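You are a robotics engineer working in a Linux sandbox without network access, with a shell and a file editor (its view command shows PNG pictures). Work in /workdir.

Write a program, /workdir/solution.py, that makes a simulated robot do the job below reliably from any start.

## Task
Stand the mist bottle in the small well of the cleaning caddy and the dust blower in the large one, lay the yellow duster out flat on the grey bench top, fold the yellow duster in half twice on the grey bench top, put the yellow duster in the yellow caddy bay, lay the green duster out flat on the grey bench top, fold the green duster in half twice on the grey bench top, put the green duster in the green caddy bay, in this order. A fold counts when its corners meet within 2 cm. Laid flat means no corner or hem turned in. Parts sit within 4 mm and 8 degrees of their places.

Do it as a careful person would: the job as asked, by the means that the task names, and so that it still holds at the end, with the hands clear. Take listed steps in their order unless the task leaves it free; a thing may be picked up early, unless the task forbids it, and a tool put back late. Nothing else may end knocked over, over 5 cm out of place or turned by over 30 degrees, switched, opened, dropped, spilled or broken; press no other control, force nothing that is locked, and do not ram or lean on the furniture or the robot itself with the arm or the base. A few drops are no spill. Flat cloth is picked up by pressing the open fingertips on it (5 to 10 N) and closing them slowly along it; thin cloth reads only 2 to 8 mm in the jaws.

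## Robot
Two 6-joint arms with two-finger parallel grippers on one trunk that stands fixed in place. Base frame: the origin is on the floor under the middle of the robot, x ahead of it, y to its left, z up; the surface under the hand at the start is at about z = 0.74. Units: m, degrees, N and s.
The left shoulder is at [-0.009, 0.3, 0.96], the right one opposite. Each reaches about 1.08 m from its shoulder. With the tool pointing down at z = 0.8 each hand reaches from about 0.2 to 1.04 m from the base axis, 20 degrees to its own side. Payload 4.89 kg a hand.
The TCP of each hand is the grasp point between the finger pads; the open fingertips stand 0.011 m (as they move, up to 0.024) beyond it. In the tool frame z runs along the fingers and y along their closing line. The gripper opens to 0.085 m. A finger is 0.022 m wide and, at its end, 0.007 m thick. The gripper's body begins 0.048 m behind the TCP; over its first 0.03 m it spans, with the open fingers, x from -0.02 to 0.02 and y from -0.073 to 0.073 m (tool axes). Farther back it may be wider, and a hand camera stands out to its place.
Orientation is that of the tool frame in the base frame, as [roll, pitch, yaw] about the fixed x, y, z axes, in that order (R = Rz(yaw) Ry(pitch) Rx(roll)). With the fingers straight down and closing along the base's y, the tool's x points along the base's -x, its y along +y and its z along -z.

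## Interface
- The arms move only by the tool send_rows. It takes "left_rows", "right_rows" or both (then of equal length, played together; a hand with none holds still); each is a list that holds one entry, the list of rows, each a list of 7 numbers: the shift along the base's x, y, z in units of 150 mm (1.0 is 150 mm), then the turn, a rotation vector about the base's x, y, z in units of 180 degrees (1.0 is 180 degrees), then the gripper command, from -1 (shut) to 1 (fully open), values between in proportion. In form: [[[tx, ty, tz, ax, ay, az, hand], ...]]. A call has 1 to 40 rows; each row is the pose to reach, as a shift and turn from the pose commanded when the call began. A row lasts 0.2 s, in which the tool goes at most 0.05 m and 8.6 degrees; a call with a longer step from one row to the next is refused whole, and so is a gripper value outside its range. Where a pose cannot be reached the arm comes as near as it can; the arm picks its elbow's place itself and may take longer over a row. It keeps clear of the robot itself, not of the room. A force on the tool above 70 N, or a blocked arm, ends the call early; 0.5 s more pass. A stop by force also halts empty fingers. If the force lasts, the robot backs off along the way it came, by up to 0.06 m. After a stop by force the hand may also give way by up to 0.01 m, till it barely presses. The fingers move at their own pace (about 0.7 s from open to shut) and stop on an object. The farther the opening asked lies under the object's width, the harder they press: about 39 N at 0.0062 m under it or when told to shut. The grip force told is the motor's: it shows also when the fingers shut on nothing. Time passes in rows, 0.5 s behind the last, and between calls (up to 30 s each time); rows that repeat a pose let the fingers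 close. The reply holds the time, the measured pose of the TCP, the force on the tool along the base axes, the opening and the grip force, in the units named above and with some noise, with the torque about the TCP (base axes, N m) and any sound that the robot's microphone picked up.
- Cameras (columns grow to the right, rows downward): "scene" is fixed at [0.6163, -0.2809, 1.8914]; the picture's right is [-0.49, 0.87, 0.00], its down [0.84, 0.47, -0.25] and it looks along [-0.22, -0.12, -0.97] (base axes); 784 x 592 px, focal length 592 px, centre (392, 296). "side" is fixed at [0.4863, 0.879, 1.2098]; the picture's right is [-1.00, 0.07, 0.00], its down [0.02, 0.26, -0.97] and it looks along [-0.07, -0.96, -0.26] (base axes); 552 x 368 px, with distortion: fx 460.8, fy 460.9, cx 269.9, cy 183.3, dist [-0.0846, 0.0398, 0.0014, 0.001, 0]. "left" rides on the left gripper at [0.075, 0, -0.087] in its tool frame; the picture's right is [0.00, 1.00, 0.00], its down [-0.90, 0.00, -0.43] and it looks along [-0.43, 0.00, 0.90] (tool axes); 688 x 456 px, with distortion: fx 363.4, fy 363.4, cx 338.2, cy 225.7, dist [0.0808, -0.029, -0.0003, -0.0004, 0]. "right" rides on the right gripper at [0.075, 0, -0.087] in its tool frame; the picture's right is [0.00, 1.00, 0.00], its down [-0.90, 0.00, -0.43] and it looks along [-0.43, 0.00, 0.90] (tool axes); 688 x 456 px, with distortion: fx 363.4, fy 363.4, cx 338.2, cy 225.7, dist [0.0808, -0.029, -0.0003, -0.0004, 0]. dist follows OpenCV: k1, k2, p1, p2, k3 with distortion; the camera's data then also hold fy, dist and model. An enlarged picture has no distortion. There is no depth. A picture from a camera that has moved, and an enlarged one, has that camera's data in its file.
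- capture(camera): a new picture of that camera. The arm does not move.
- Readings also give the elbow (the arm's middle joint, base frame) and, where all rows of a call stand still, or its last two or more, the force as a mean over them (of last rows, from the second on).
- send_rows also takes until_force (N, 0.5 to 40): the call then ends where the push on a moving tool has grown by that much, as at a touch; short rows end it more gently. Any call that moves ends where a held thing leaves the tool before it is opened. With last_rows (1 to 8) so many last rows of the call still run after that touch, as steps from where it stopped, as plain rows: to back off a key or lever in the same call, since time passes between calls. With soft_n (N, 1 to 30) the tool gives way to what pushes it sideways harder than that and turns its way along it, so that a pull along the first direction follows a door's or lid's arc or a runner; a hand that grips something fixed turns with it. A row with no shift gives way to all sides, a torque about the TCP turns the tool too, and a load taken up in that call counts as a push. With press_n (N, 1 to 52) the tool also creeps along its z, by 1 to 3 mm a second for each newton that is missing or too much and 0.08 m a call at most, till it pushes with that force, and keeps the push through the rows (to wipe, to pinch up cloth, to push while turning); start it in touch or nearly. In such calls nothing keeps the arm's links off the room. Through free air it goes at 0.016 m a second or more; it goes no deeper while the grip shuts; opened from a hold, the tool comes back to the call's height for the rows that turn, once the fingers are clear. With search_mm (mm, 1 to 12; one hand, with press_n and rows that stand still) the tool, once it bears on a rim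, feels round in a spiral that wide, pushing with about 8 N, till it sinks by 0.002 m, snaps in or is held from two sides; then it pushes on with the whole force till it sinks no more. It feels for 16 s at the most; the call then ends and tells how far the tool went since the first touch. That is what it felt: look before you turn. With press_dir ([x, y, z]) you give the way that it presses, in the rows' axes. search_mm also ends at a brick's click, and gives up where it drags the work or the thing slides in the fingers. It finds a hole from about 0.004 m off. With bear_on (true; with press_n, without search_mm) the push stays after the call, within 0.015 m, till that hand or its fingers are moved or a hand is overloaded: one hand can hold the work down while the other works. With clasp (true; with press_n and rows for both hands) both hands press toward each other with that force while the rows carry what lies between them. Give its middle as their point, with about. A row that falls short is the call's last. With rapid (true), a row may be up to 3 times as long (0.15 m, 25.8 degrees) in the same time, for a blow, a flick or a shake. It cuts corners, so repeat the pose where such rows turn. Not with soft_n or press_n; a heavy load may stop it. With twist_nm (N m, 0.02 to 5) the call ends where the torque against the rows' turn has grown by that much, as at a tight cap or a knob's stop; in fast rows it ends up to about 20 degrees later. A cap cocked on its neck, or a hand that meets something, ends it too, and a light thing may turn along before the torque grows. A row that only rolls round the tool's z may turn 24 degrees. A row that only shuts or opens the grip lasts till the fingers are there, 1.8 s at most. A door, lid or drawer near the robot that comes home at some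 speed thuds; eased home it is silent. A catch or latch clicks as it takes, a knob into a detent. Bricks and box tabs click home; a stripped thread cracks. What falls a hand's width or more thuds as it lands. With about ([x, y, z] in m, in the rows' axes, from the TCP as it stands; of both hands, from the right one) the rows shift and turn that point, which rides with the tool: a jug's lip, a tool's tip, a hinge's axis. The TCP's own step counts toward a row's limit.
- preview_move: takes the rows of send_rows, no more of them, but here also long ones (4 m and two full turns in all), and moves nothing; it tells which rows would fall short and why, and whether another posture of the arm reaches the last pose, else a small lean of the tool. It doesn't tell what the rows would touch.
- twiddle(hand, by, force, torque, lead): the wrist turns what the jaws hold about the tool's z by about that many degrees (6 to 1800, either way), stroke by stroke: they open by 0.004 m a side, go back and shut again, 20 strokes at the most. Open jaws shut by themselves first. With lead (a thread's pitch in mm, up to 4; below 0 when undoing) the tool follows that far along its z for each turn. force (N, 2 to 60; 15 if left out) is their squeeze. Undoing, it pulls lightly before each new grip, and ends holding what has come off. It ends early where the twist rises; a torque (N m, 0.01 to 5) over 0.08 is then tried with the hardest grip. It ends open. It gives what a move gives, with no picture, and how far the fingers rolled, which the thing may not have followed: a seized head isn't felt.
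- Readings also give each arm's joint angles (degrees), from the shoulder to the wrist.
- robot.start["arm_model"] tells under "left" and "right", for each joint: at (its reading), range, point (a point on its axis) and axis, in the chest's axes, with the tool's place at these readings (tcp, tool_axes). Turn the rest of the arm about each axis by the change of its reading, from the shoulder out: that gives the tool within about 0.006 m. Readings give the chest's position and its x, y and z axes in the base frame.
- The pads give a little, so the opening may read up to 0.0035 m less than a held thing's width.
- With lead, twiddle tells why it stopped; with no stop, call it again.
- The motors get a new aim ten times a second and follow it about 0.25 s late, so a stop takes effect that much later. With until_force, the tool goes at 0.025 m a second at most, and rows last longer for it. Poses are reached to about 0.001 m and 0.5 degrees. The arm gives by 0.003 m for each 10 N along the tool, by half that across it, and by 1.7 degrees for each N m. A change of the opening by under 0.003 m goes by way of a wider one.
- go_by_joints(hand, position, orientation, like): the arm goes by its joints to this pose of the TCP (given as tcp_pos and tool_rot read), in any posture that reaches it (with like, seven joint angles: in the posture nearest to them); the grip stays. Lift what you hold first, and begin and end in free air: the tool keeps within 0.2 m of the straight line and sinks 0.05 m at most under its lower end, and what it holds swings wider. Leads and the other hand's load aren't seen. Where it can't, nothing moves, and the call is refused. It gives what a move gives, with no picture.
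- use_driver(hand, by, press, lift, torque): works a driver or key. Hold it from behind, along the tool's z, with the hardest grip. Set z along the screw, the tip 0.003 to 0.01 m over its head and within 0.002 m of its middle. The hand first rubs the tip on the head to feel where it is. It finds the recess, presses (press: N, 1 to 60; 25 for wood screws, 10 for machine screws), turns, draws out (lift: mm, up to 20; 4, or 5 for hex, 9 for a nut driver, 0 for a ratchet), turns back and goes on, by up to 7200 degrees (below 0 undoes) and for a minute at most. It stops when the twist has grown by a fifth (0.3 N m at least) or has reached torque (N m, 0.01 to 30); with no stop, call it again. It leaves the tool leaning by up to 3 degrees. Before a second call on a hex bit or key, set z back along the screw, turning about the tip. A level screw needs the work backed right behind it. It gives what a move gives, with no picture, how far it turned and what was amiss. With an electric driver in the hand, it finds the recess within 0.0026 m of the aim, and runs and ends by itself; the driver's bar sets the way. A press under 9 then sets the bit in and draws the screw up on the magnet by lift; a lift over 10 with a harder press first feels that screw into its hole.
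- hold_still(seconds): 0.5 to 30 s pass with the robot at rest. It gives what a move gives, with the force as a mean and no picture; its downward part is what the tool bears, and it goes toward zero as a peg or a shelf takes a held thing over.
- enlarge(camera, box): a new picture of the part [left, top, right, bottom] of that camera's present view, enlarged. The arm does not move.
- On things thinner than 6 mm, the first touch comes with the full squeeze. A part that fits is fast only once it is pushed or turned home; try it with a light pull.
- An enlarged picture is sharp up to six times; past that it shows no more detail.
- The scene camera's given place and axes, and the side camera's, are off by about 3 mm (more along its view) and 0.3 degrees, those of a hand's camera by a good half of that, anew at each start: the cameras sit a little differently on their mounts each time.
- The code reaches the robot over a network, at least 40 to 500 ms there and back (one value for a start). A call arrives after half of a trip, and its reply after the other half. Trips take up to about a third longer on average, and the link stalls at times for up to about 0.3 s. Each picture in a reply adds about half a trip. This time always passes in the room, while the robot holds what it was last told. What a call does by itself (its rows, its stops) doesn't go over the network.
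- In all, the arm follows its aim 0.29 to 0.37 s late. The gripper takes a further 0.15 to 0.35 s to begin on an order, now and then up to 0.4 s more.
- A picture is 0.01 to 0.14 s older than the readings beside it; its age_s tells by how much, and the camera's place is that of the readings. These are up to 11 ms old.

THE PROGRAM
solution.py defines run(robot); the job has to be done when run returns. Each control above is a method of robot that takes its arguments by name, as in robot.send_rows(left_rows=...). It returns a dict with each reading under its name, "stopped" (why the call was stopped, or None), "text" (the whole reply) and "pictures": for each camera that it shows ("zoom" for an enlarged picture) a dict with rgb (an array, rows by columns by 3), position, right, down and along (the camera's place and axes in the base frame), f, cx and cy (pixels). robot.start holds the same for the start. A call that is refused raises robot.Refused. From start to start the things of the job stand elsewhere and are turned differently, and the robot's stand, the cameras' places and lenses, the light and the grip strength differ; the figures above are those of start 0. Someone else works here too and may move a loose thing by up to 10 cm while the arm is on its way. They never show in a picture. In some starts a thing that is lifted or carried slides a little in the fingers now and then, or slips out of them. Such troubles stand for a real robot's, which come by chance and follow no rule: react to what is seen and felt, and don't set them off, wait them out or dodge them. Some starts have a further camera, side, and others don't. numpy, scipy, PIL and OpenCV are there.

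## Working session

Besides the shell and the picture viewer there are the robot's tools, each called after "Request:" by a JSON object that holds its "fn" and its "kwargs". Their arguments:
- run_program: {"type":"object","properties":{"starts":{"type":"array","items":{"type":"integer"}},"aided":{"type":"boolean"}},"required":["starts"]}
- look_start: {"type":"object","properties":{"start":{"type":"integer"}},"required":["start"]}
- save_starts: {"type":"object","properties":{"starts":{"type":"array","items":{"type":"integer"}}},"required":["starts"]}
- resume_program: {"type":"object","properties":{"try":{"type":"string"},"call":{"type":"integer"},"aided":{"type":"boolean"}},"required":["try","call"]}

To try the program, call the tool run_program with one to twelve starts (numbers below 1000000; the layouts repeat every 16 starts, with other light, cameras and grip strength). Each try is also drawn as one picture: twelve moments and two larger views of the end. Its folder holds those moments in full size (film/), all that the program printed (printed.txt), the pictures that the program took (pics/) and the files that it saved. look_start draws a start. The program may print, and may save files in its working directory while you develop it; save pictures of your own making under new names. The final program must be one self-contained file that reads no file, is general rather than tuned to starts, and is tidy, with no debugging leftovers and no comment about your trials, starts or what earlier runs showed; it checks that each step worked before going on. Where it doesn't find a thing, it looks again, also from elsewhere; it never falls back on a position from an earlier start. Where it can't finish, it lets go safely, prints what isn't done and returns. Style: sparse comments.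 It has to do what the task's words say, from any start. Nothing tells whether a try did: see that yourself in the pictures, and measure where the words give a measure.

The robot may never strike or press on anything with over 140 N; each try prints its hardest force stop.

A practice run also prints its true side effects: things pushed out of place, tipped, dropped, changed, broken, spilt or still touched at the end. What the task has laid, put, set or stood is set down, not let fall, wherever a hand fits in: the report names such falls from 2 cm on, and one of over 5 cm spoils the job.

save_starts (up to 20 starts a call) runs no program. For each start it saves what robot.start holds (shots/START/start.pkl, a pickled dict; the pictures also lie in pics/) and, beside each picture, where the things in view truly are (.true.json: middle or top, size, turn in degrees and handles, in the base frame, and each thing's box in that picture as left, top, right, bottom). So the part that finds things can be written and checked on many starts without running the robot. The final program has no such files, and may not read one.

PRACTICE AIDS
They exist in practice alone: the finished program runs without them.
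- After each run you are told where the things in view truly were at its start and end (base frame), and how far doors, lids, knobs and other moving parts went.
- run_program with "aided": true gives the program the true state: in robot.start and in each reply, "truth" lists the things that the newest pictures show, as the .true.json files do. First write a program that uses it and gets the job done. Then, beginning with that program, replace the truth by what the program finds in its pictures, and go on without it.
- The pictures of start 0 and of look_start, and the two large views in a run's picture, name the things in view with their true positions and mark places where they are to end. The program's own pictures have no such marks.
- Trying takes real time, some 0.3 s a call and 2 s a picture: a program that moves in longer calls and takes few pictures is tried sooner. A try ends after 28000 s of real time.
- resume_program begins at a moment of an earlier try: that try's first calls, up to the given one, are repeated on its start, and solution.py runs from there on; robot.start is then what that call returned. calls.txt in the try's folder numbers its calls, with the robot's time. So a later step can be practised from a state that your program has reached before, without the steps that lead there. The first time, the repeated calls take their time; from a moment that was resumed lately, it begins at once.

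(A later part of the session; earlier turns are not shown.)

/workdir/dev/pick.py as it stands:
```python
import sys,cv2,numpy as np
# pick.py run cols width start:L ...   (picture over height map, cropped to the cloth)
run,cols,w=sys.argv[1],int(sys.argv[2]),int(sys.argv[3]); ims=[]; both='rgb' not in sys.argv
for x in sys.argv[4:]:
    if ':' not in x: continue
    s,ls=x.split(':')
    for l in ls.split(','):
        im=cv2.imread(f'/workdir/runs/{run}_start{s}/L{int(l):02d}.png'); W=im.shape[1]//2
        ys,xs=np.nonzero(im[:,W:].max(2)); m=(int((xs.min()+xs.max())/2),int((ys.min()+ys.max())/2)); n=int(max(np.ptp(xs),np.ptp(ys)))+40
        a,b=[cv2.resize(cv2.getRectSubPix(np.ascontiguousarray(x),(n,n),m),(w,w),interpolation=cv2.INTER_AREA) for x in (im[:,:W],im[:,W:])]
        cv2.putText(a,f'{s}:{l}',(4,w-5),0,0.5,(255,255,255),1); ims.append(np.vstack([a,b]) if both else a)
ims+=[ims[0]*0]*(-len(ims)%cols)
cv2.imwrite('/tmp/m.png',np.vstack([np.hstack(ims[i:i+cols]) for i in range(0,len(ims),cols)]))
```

```bash
cd /workdir && cat dev/montage.py | head -20; python3 dev/montage.py /tmp/F.png 4 0.7 runs/018_start*/F*.png; python3 dev/montage.py /tmp/G.png 4 0.7 runs/018_start*/G*.png
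```

```text
import sys, cv2, numpy as np
def montage(files, out, cols=3, scale=1.0, labels=None):
    ims=[]
    for i,f in enumerate(files):
        im=cv2.imread(f) if isinstance(f,str) else f.copy()
        im=cv2.resize(im,None,fx=scale,fy=scale,interpolation=cv2.INTER_AREA if scale<1 else cv2.INTER_CUBIC)
        lab=labels[i] if labels else (f[-26:] if isinstance(f,str) else str(i))
        cv2.putText(im,lab,(4,14),0,0.5,(255,0,255),1)
        ims.append(im)
    h=max(i.shape[0] for i in ims); w=max(i.shape[1] for i in ims)
    rows=(len(ims)+cols-1)//cols
    M=np.zeros((rows*h,cols*w,3),np.uint8)
    for i,im in enumerate(ims):
        r,c=divmod(i,cols); M[r*h:r*h+im.shape[0],c*w:c*w+im.shape[1]]=im
    cv2.imwrite(out,M)
if __name__=='__main__':
    montage(sys.argv[4:],sys.argv[1],int(sys.argv[2]),float(sys.argv[3]))
```

View /tmp/F.png

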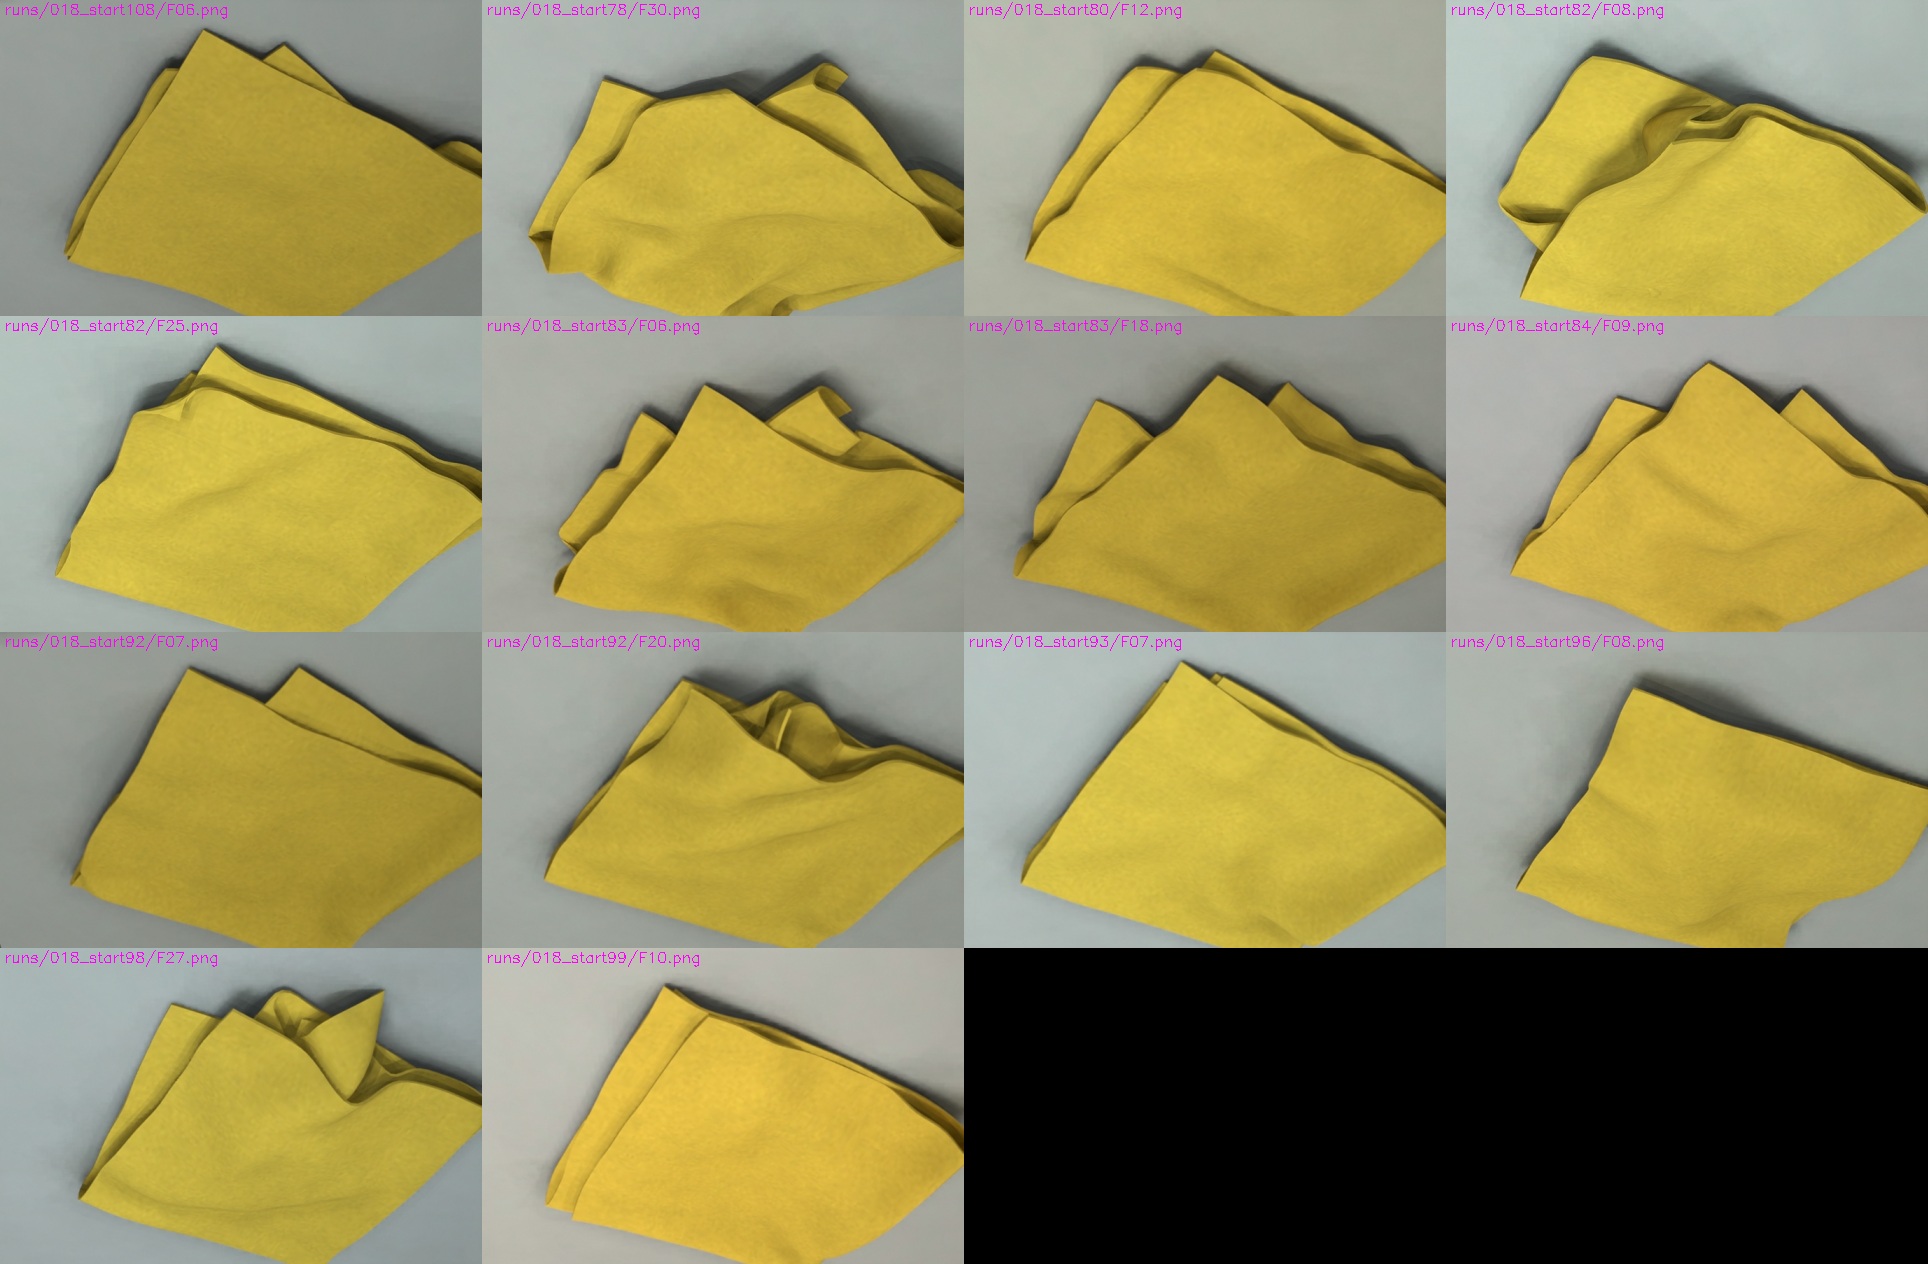

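View /tmp/G.png

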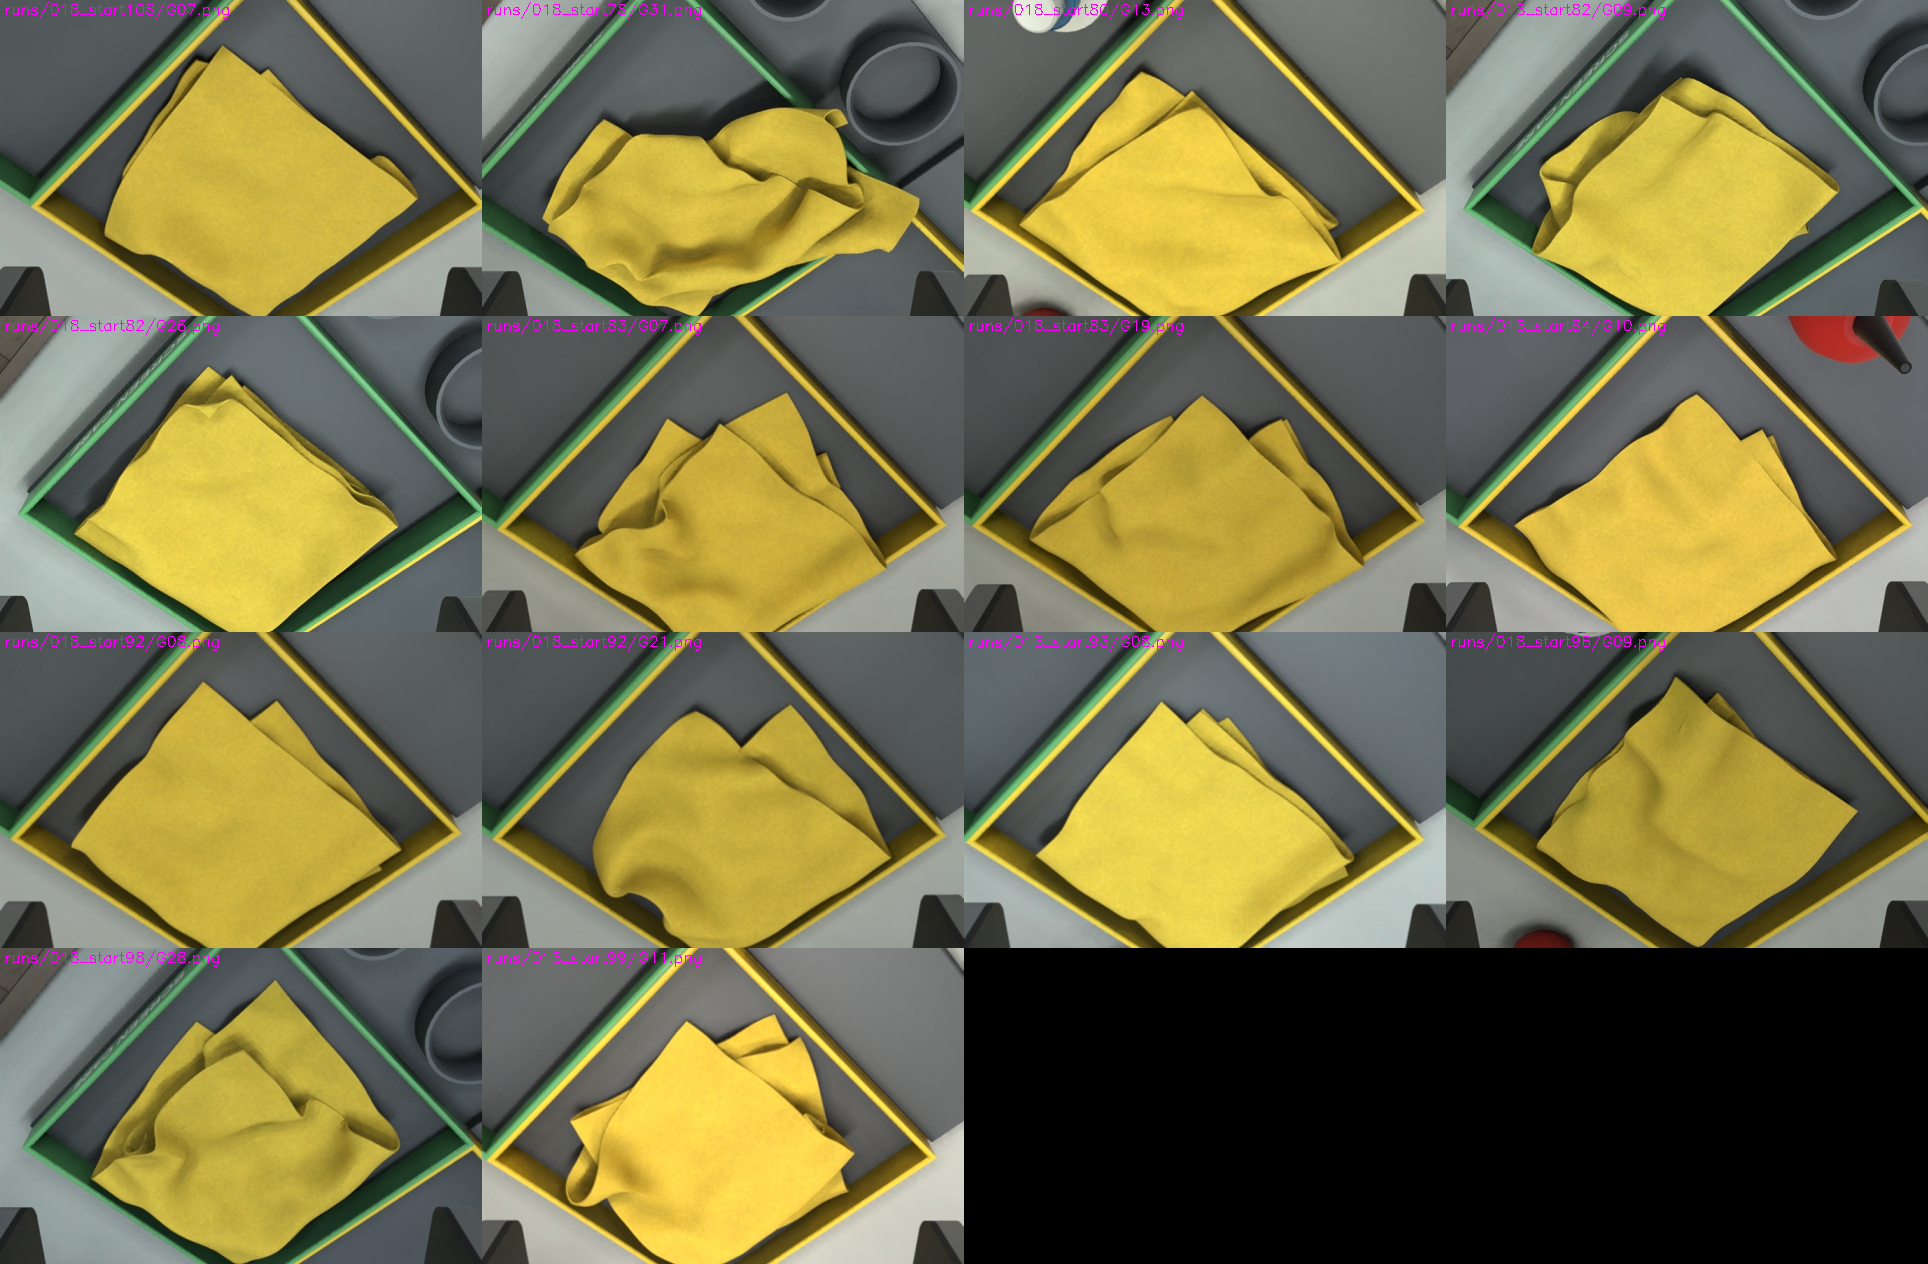

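```bash
cd /workdir && python3 dev/pick.py 018 7 280 108:5 78:29 80:11 82:7,24 83:5,17 84:8 92:6,19 93:6 96:7 98:26 99:9 && cp /tmp/m.png /tmp/m1.png; python3 dev/pick.py 018 7 280 108:6 78:30 80:12 82:8,25 83:6,18 84:9 92:7,20 93:7 96:8 98:27 99:10 rgb; ls runs/018_start*/P*.png | wc -l
```

```text
42
```

View /tmp/m1.png

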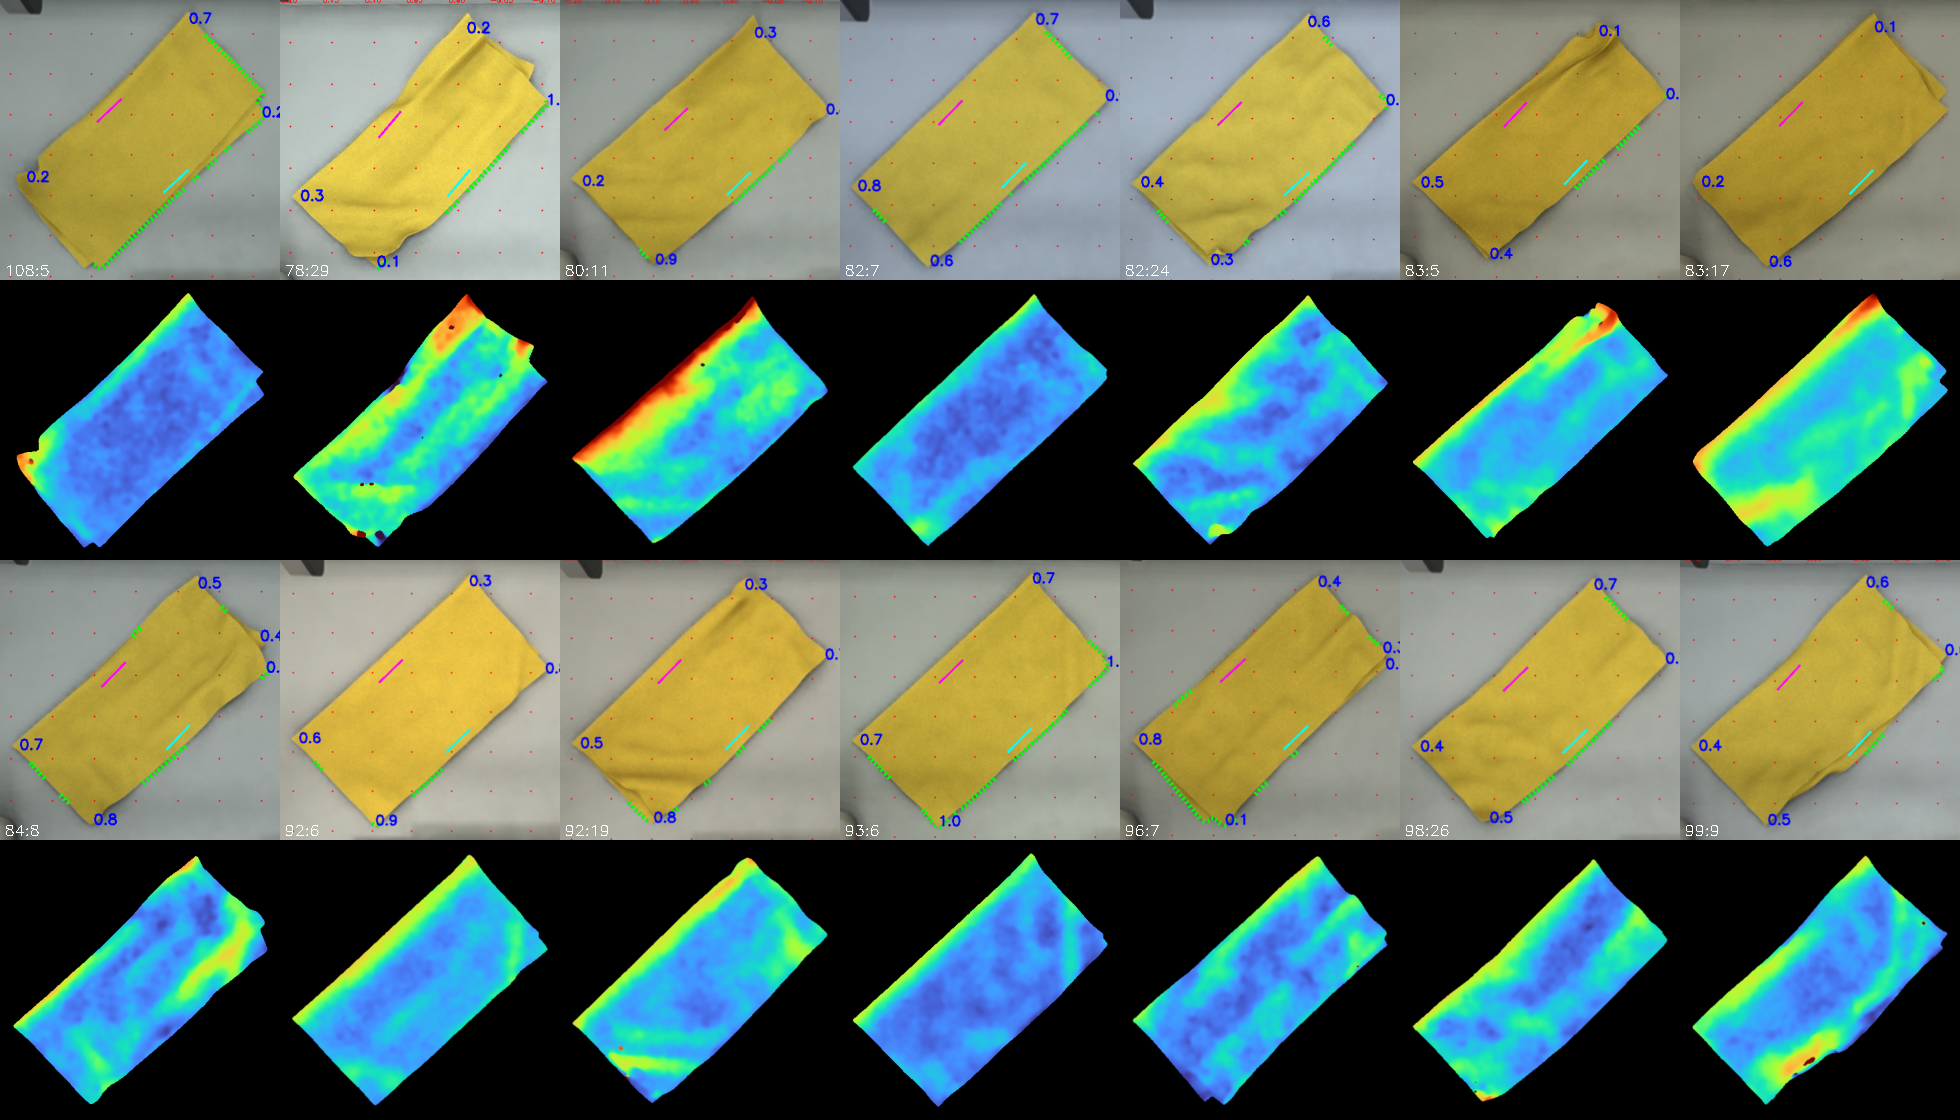

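View /tmp/m.png

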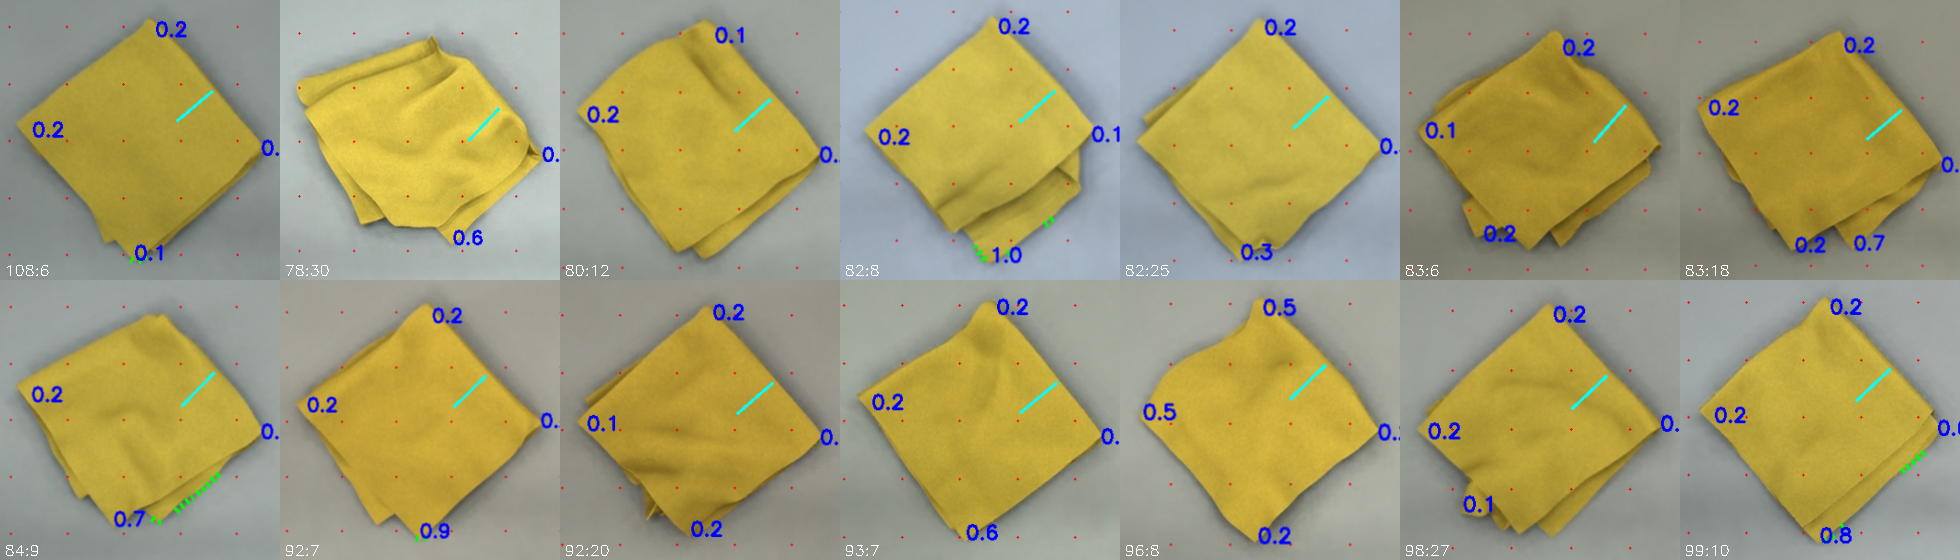

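```bash
cd /workdir && for s in 108 78 80 82 83 84 92 93 96 98 99; do echo $s $(ls runs/018_start$s/P*.png | wc -l) $(python3 -c "
import cv2;print(cv2.imread('runs/018_start$s/P01.png').shape)"); grep -E "pinched|hung" runs/018_start$s/log.txt | tail -0; done; python3 dev/montage.py /tmp/P.png 5 0.6 runs/018_start*/P02.png runs/018_start*/P05.png; for s in 108 78 80 82 83 84 92 93 96 98 99; do echo $s; grep -A7 "tilt 20" runs/018_start$s/log.txt | grep -E "hung" | sed 's/.*hung//' | awk '{printf "%s %s | ", $1, $(NF-1)}'; echo; done
```

```text
108 3 (372, 552, 3)
78 3 (372, 552, 3)
80 3 (372, 552, 3)
82 6 (372, 552, 3)
83 6 (372, 552, 3)
84 3 (372, 552, 3)
92 6 (372, 552, 3)
93 3 (372, 552, 3)
96 3 (372, 552, 3)
98 3 (372, 552, 3)
99 3 (372, 552, 3)
108
left w=0.0028 | right w=0.0041 | 
78
left w=0.0024 | right w=0.0023 | 
80
left w=0.0021 | right w=0.0023 | 
82
left w=0.0036 | right w=0.0024 | left w=0.0021 | right w=0.0033 | 
83
left w=0.0036 | right w=0.0019 | left w=0.0021 | right w=0.0022 | 
84

92
left w=0.0031 | right w=0.0025 | left w=0.003 | right w=0.0023 | 
93
left w=0.0023 | right w=0.0042 | 
96
left w=0.0028 | right w=0.0022 | 
98
left w=0.0042 | right w=0.0025 | 
99
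left w=0.0021 | right w=0.0027 | 
```

View /tmp/P.png

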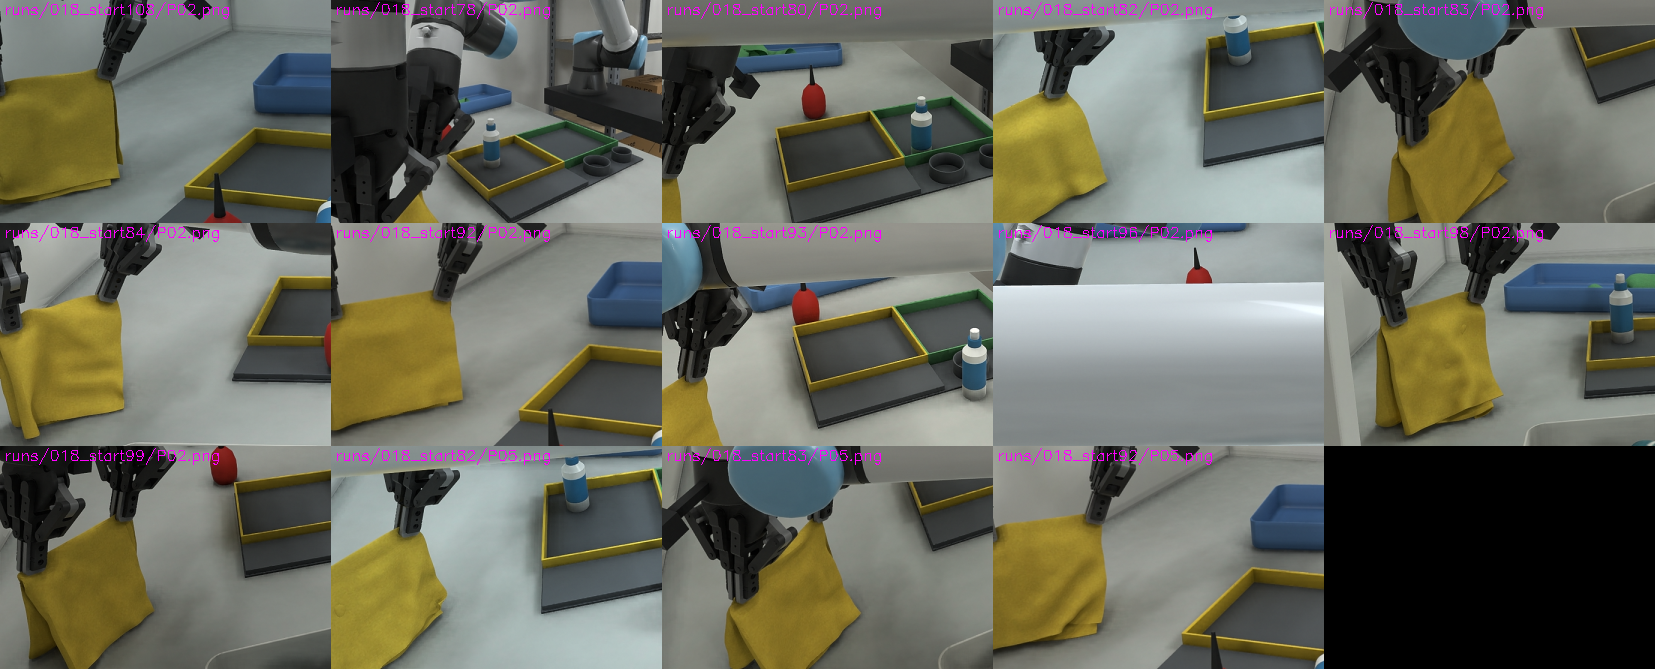

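```bash
cd /workdir && for s in 77 82 84 96 99 93 98 108; do echo "== $s"; grep -B4 -E "MISHAP|TIGHT" runs/018_start$s/log.txt | grep -v option | cut -c1-330; done
```

```text
== 77
[83|383|c32] pinched left [0.8857, 0.0239, 0.7668] [-179.9, 7.9, 98.4] F[-0.01, 0.14, 1.79] w=0.0014 ff=28.9
[83|383|c32] pinched right [0.9231, -0.1028, 0.7676] [-179.7, 16.0, -98.6] F[-0.22, 0.28, 7.75] w=0.0039 ff=29.0
[92|423|c34] taut 0.3345 pull 1.7 spin -14.41 away False 0.0014 0.0039
[96|441|c36]    note: stopped in row 7 (left hand): the held thing left the tool; the commanded pose is now the measured one
[96|441|c36] MISHAP stopped in row 7 (left hand): the held thing left the tool; the commanded pose is now the measured one left [0.7563, 0.1183, 0.7965] [179.6, 8.0, 83.7] F[0.5, 0.0, 0.2] w=0.0 ff=23.9 right [0.7568, -0.2192, 0.7937] [-179.4, 16.2, -113.2] F[0.3, -0.3, 0.3] w=0.0039 ff=28.8
== 82
[473|1374|c205] pressed right [0.7045, 0.0994, 0.7641] [-179.9, 16.2, -135.6] F[-0.72, -0.98, 5.1] w=0.0506 ff=1.1
[478|1388|c207] pinched left [0.9115, 0.0837, 0.7667] [-180.0, 7.9, 150.3] F[0.01, -0.17, 1.94] w=0.0025 ff=22.8
[478|1388|c207] pinched right [0.7216, 0.0816, 0.7672] [-179.9, 16.1, -135.6] F[-0.75, 1.22, 7.83] w=0.0016 ff=22.7
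[482|1404|c208]    note: stopped in row 14 (right hand): the held thing left the tool; the commanded pose is now the measured one
[482|1404|c208] MISHAP stopped in row 14 (right hand): the held thing left the tool; the commanded pose is now the measured one left [0.7327, 0.0893, 1.0898] [-179.7, 7.9, -120.1] F[0.8, -1.1, -0.4] w=0.0025 ff=22.6 right [0.7369, -0.0997, 1.0887] [-180.0, 15.9, -46.0] F[-0.5, -0.2, 0.7] w=0.0 ff=19.0
== 84
[164|617|c63] look L05 right area 0.8807 sides [0.256,0.263,0.29,0.286] top 0.03638 wavy 0.01178 blunt [0.002,0.006,0.001,0.007] corners (0.9845 0.8753 0.6543 0.5346 0)
[177|650|c68] drawn [[-0.009,0.014,0.],[0.031,-0.02,0.]] left [0.7041, 0.1468, 0.7659] [179.9, 0.1, -148.5] F[1.9, -3.1, 4.4] w=0.0 ff=30.6 right [0.978, -0.1261, 0.7672] [-179.9, 16.2, -167.9] F[-1.3, 0.7, 3.0] w=0.0 ff=32.8
[181|663|c69]    note: stops so far: 1, the hardest at 70 N
[181|663|c69]    note: stopped in row 11 (right hand): the force on the tool passed its limit at 70 N (the readings are from after the stop); the commanded pose is now the measured one
[181|663|c69] MISHAP stopped in row 11 (right hand): the force on the tool passed its limit at 70 N (the readings are from after the stop); the commanded pose is now the measured one left [0.9373, 0.1528, 0.7844] [179.6, 7.4, -178.8] F[0.1, 0.2, 1.0] w=0.0 ff=29.9 right [0.6979, -0.1102, 0.7845] [179.9, -24.0, 176.3] F[-1.5, -0.
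== 96
[58|324|c21] pinched right [0.826, 0.055, 0.7681] [179.8, 15.9, -143.1] F[0.14, 0.09, 2.41] w=0.0011 ff=33.2
[58|324|c21] pinched left [0.8515, 0.1294, 0.7688] [-179.9, 0.3, 136.5] F[0.73, 1.03, 5.88] w=0.0047 ff=32.9
[64|358|c23] taut 0.1343 pull 0.7 spin 17.92 away True 0.0047 0.0011
[69|380|c25]    note: stopped in row 6 (right hand): the held thing left the tool; the commanded pose is now the measured one
[69|380|c25] MISHAP stopped in row 6 (right hand): the held thing left the tool; the commanded pose is now the measured one left [0.7415, 0.063, 0.982] [179.5, 1.6, 154.2] F[-0.7, -1.3, -0.2] w=0.0047 ff=33.2 right [0.7331, -0.0647, 0.9844] [-179.0, 16.5, -124.9] F[1.2, 0.5, -0.6] w=0.0 ff=26.4
== 99
[403|1339|c176] pinched left [0.8059, 0.0018, 0.7658] [-178.3, -0.5, -177.9] F[7.7, 19.6, 7.0] w=0.0019 ff=35.7
[403|1339|c176] pinched right [0.7441, -0.0735, 0.7679] [-178.1, 25.1, -60.4] F[-8.1, -17.8, 5.7] w=0.0023 ff=35.9
[406|1357|c177]    note: stops so far: 1, the hardest at 70 N
[406|1357|c177]    note: stopped in row 14 (right hand): the force on the tool passed its limit at 70 N (the readings are from after the stop) (hand on the other arm); the commanded pose is now the measured one
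[406|1357|c177] MISHAP stopped in row 14 (right hand): the force on the tool passed its limit at 70 N (the readings are from after the stop) (hand on the other arm); the commanded pose is now the measured one left [0.776, -0.01, 1.1008] [-175.2, 2.5, -139.1] F[0.3, 0.2, 2.6] w=0.0019 ff=35.9 right [0.7874, -0.0956, 1.0799] [-173
== 93
[301|1096|c128] pinched left [0.8113, 0.0341, 0.7703] [179.4, 23.9, 73.6] F[-0.19, -0.32, 1.83] w=0.0044 ff=26.8
[301|1096|c128] pinched right [0.8138, -0.0303, 0.7664] [-179.8, 0.2, 153.8] F[-0.41, -1.07, 4.95] w=0.0025 ff=26.4
[306|1117|c130] taut 0.06174 pull 1.75 spin -4.656 away False 0.0044 0.0025
[311|1151|c133] laid False left [0.7552, -0.0088, 0.7739] [180.0, 23.9, 69.3] F[0.4, -1.0, 0.4] w=0.004 ff=27.1 right [0.7526, -0.0736, 0.7764] [179.9, -0.1, 149.4] F[-0.4, -1.1, -0.1] w=0.0025 ff=27.0
[312|1158|c134] TIGHT ((-0.0009679 0.08328 0.1184 0.1464) [0.755,-0.009,0.84] [0.752,-0.074,0.84])
--
[445|1529|c198] drawn [[0.007,0.034,0.],[0.022,-0.034,0.]] left [0.7033, 0.0815, 0.764] [-179.7, 0.1, 168.3] F[0.1, -1.4, 2.4] w=0.0 ff=21.3 right [0.7204, -0.1925, 0.7654] [179.8, 0.4, 167.7] F[0.0, -0.1, 4.2] w=0.0002 ff=21.9
[451|1542|c201] drawn [[0.004,0.014,0.],[0.019,-0.015,0.]] left [0.9526, 0.1084, 0.7673] [-179.8, 16.3, 164.4] F[-0.3, -3.6, 8.9] w=0.0 ff=20.5 right [0.9679, -0.1712, 0.7666] [-179.8, 7.9, -172.7] F[-3.5, 3.3, 10.8] w=0.0002 ff=22.1
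[457|1551|c205] look L16 right area 0.8856 sides [0.285,0.237,0.285,0.297] top 0.02537 wavy 0.01313 blunt [0.006,0.007,0.001,0.012] corners (1 0.8137 0.3084 0.2655 0.02937)
[466|1566|c209] rub ([-0.028,0.021,0.]) right [0.944, -0.1441, 0.7673] [-179.5, 16.6, -171.6] F[2.5, -2.0, 14.9] w=0.0001 ff=22.3
[469|1570|c210] MISHAP out of reach left [0.6201, 0.3934, 0.9994] [-180.0, 0.0, 179.8] F[0.03, -0.21, -0.17] w=0.0848 ff=0.1 right [0.7502, -0.0985, 1.1237] [177.5, 3.0, -179.7] F[-0.71, -0.3, 0.25] w=0.0851 ff=0.1
== 98
[169|598|c70] unpinched right [0.9258, -0.1141, 0.7629] [-179.9, 4.0, -151.1] F[-0.4, 0.4, 3.7] w=0.0503 ff=0.5
[169|598|c70] unpinched left [0.9291, 0.109, 0.7629] [179.9, 4.1, 142.1] F[-0.1, -0.8, 1.8] w=0.0504 ff=0.1
[175|609|c74] look L06 right area 0.9664 sides [0.286,0.292,0.287,0.287] top 0.01206 wavy 0.01558 blunt [0.002,0.015,0.009,0.021] corners (1 0.9519 0.2301 0.1956 0)
[185|628|c78] drawn [[-0.034,0.015,0.],[0.009,-0.014,0.]] left [0.6645, 0.1208, 0.7652] [-179.9, 0.3, -158.5] F[4.0, -1.9, 10.1] w=0.0 ff=20.0 right [0.957, -0.1424, 0.7667] [179.9, 8.2, -148.6] F[-4.1, 3.3, 9.8] w=0.0001 ff=18.3
[185|628|c78] TIGHT ((0.2089 -0.001313 0.2539 0.0204) [0.664,0.121,0.803] [0.957,-0.142,0.803])
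[191|640|c82] look L07 right area 0.9171 sides [0.275,0.273,0.281,0.283] top 0.01185 wavy 0.01364 blunt [0.001,0.,0.001,0.02] corners (0.9831 0.9177 0.9147 0.1438 0.08209)
[200|655|c85] rub ([-0.026,0.023,0.]) right [0.9339, -0.1207, 0.7669] [-179.8, 16.4, -176.0] F[2.2, -0.6, 15.1] w=0.0 ff=20.0
[203|661|c86] MISHAP out of reach left [0.6203, 0.4397, 1.0002] [-179.9, 0.3, 179.7] F[0.02, -0.52, -0.05] w=0.0851 ff=0.2 right [0.7017, -0.0537, 1.1231] [178.8, 1.2, 179.7] F[-0.9, 0.12, 0.28] w=0.085 ff=0.2
== 108
[340|1212|c149] pinched right [0.7561, -0.1717, 0.7701] [-179.7, 16.1, -135.9] F[0.65, -0.71, 2.04] w=0.0038 ff=13.9
[340|1212|c149] pinched left [0.8049, -0.1432, 0.7709] [179.5, 16.1, 104.5] F[-0.36, 0.55, 1.41] w=0.0055 ff=24.2
[343|1230|c150] taut 0.05321 pull 2.2 spin 71.31 away True 0.0055 0.0035
[348|1258|c153] laid False left [0.8905, 0.0258, 0.7771] [-180.0, 16.2, 175.9] F[0.1, -0.1, 5.9] w=0.0055 ff=24.1 right [0.8996, -0.0297, 0.7753] [-175.7, 16.0, -63.7] F[-0.1, 0.6, 0.0] w=0.0035 ff=24.4
[351|1266|c154] TIGHT ((-0.001667 0.0173 0.06799 0.01436) [0.891,0.026,0.809] [0.899,-0.03,0.807])
```

```bash
cd /workdir && cat dev/corn.py; python3 dev/corn.py 018 98:6,7,8,9,10,11,12,13,15,21,24,25 78:12,13,15,16,22,28 82:13,14,15,18,20,23
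```

```text
import sys; sys.path.insert(0,'/workdir/dev')
from mkset import *
# corn.py run start:L,L ... : the worst corner of each look, enlarged
ims=[]
for x in sys.argv[2:]:
    s,ls=x.split(':')
    for l in ls.split(','):
        d=f'/workdir/runs/{sys.argv[1]}_start{s}'; v=Duster(relief(d,f'L{int(l):02d}'))
        k=int(np.argmax([norm(v.square[k]-v.quad[k]) for k in range(4)]))
        c=v.square[k]+(v.square.mean(0)-v.square[k])*0.15
        pic=Picture(pickle.load(open(f'{d}/L{int(l):02d}.pkl','rb'))[0]); g=Grid(c[:2]-0.045,c[:2]+0.045,0.09/220)
        im=cv2.resize(pic.sample(g.points(TOP+0.003)),(220,220)); im=np.clip((im.astype(float)-im.mean())*1.8+140,0,255).astype(np.uint8)
        cv2.putText(im,f'{s}:{l} k{k}',(4,215),0,0.5,(255,255,255),1); ims.append(im)
ims+=[ims[0]*0]*(-len(ims)%9)
save('/tmp/m.png',np.vstack([np.hstack(ims[i:i+9]) for i in range(0,len(ims),9)]))
```

View /tmp/m.png

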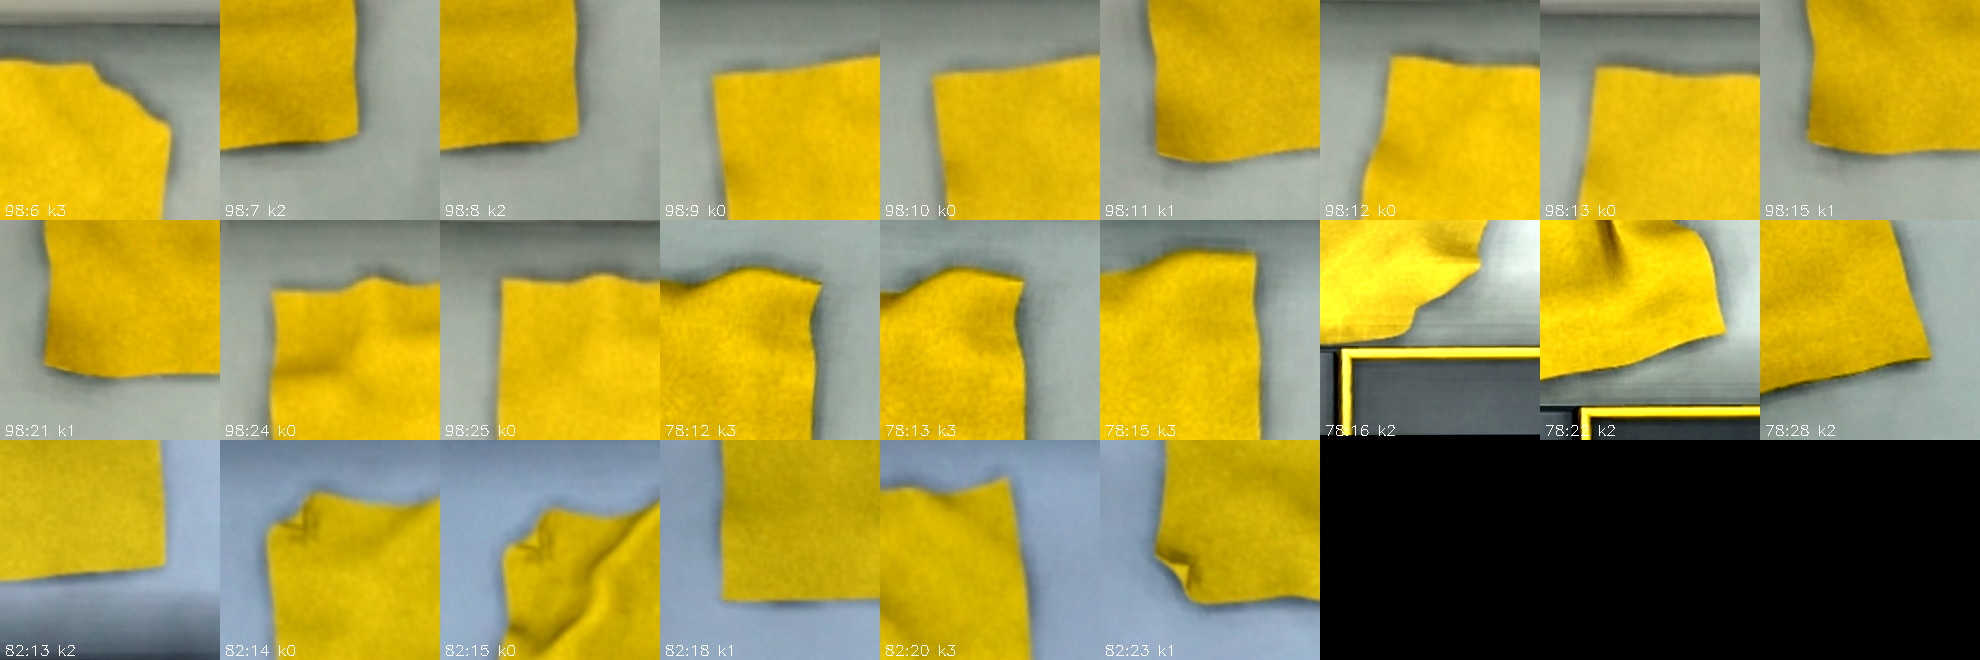

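```bash
cd /workdir && sed -i 's/k=int(np.argmax(\[norm(v.square\[k\]-v.quad\[k\]) for k in range(4)\]))/k=int(np.argmax(v.blunt))/; s/c=v.square\[k\]+(v.square.mean(0)-v.square\[k\])\*0.15/c=v.tips[k]+(v.square.mean(0)-v.square[k])*0.05/; s/{s}:{l} k{k}/{s}:{l} k{k} {v.blunt[k]*1000:.0f}/' dev/corn.py; python3 dev/corn.py 018 98:6,7,8,9,10,11,12,13,15,21,24,25 78:9,10,12,13,15,16,22,28 82:13,14,18,20,23 93:15,16,19,22,25 108:19,20,21,22,23,24
```

```text
(no output)
```

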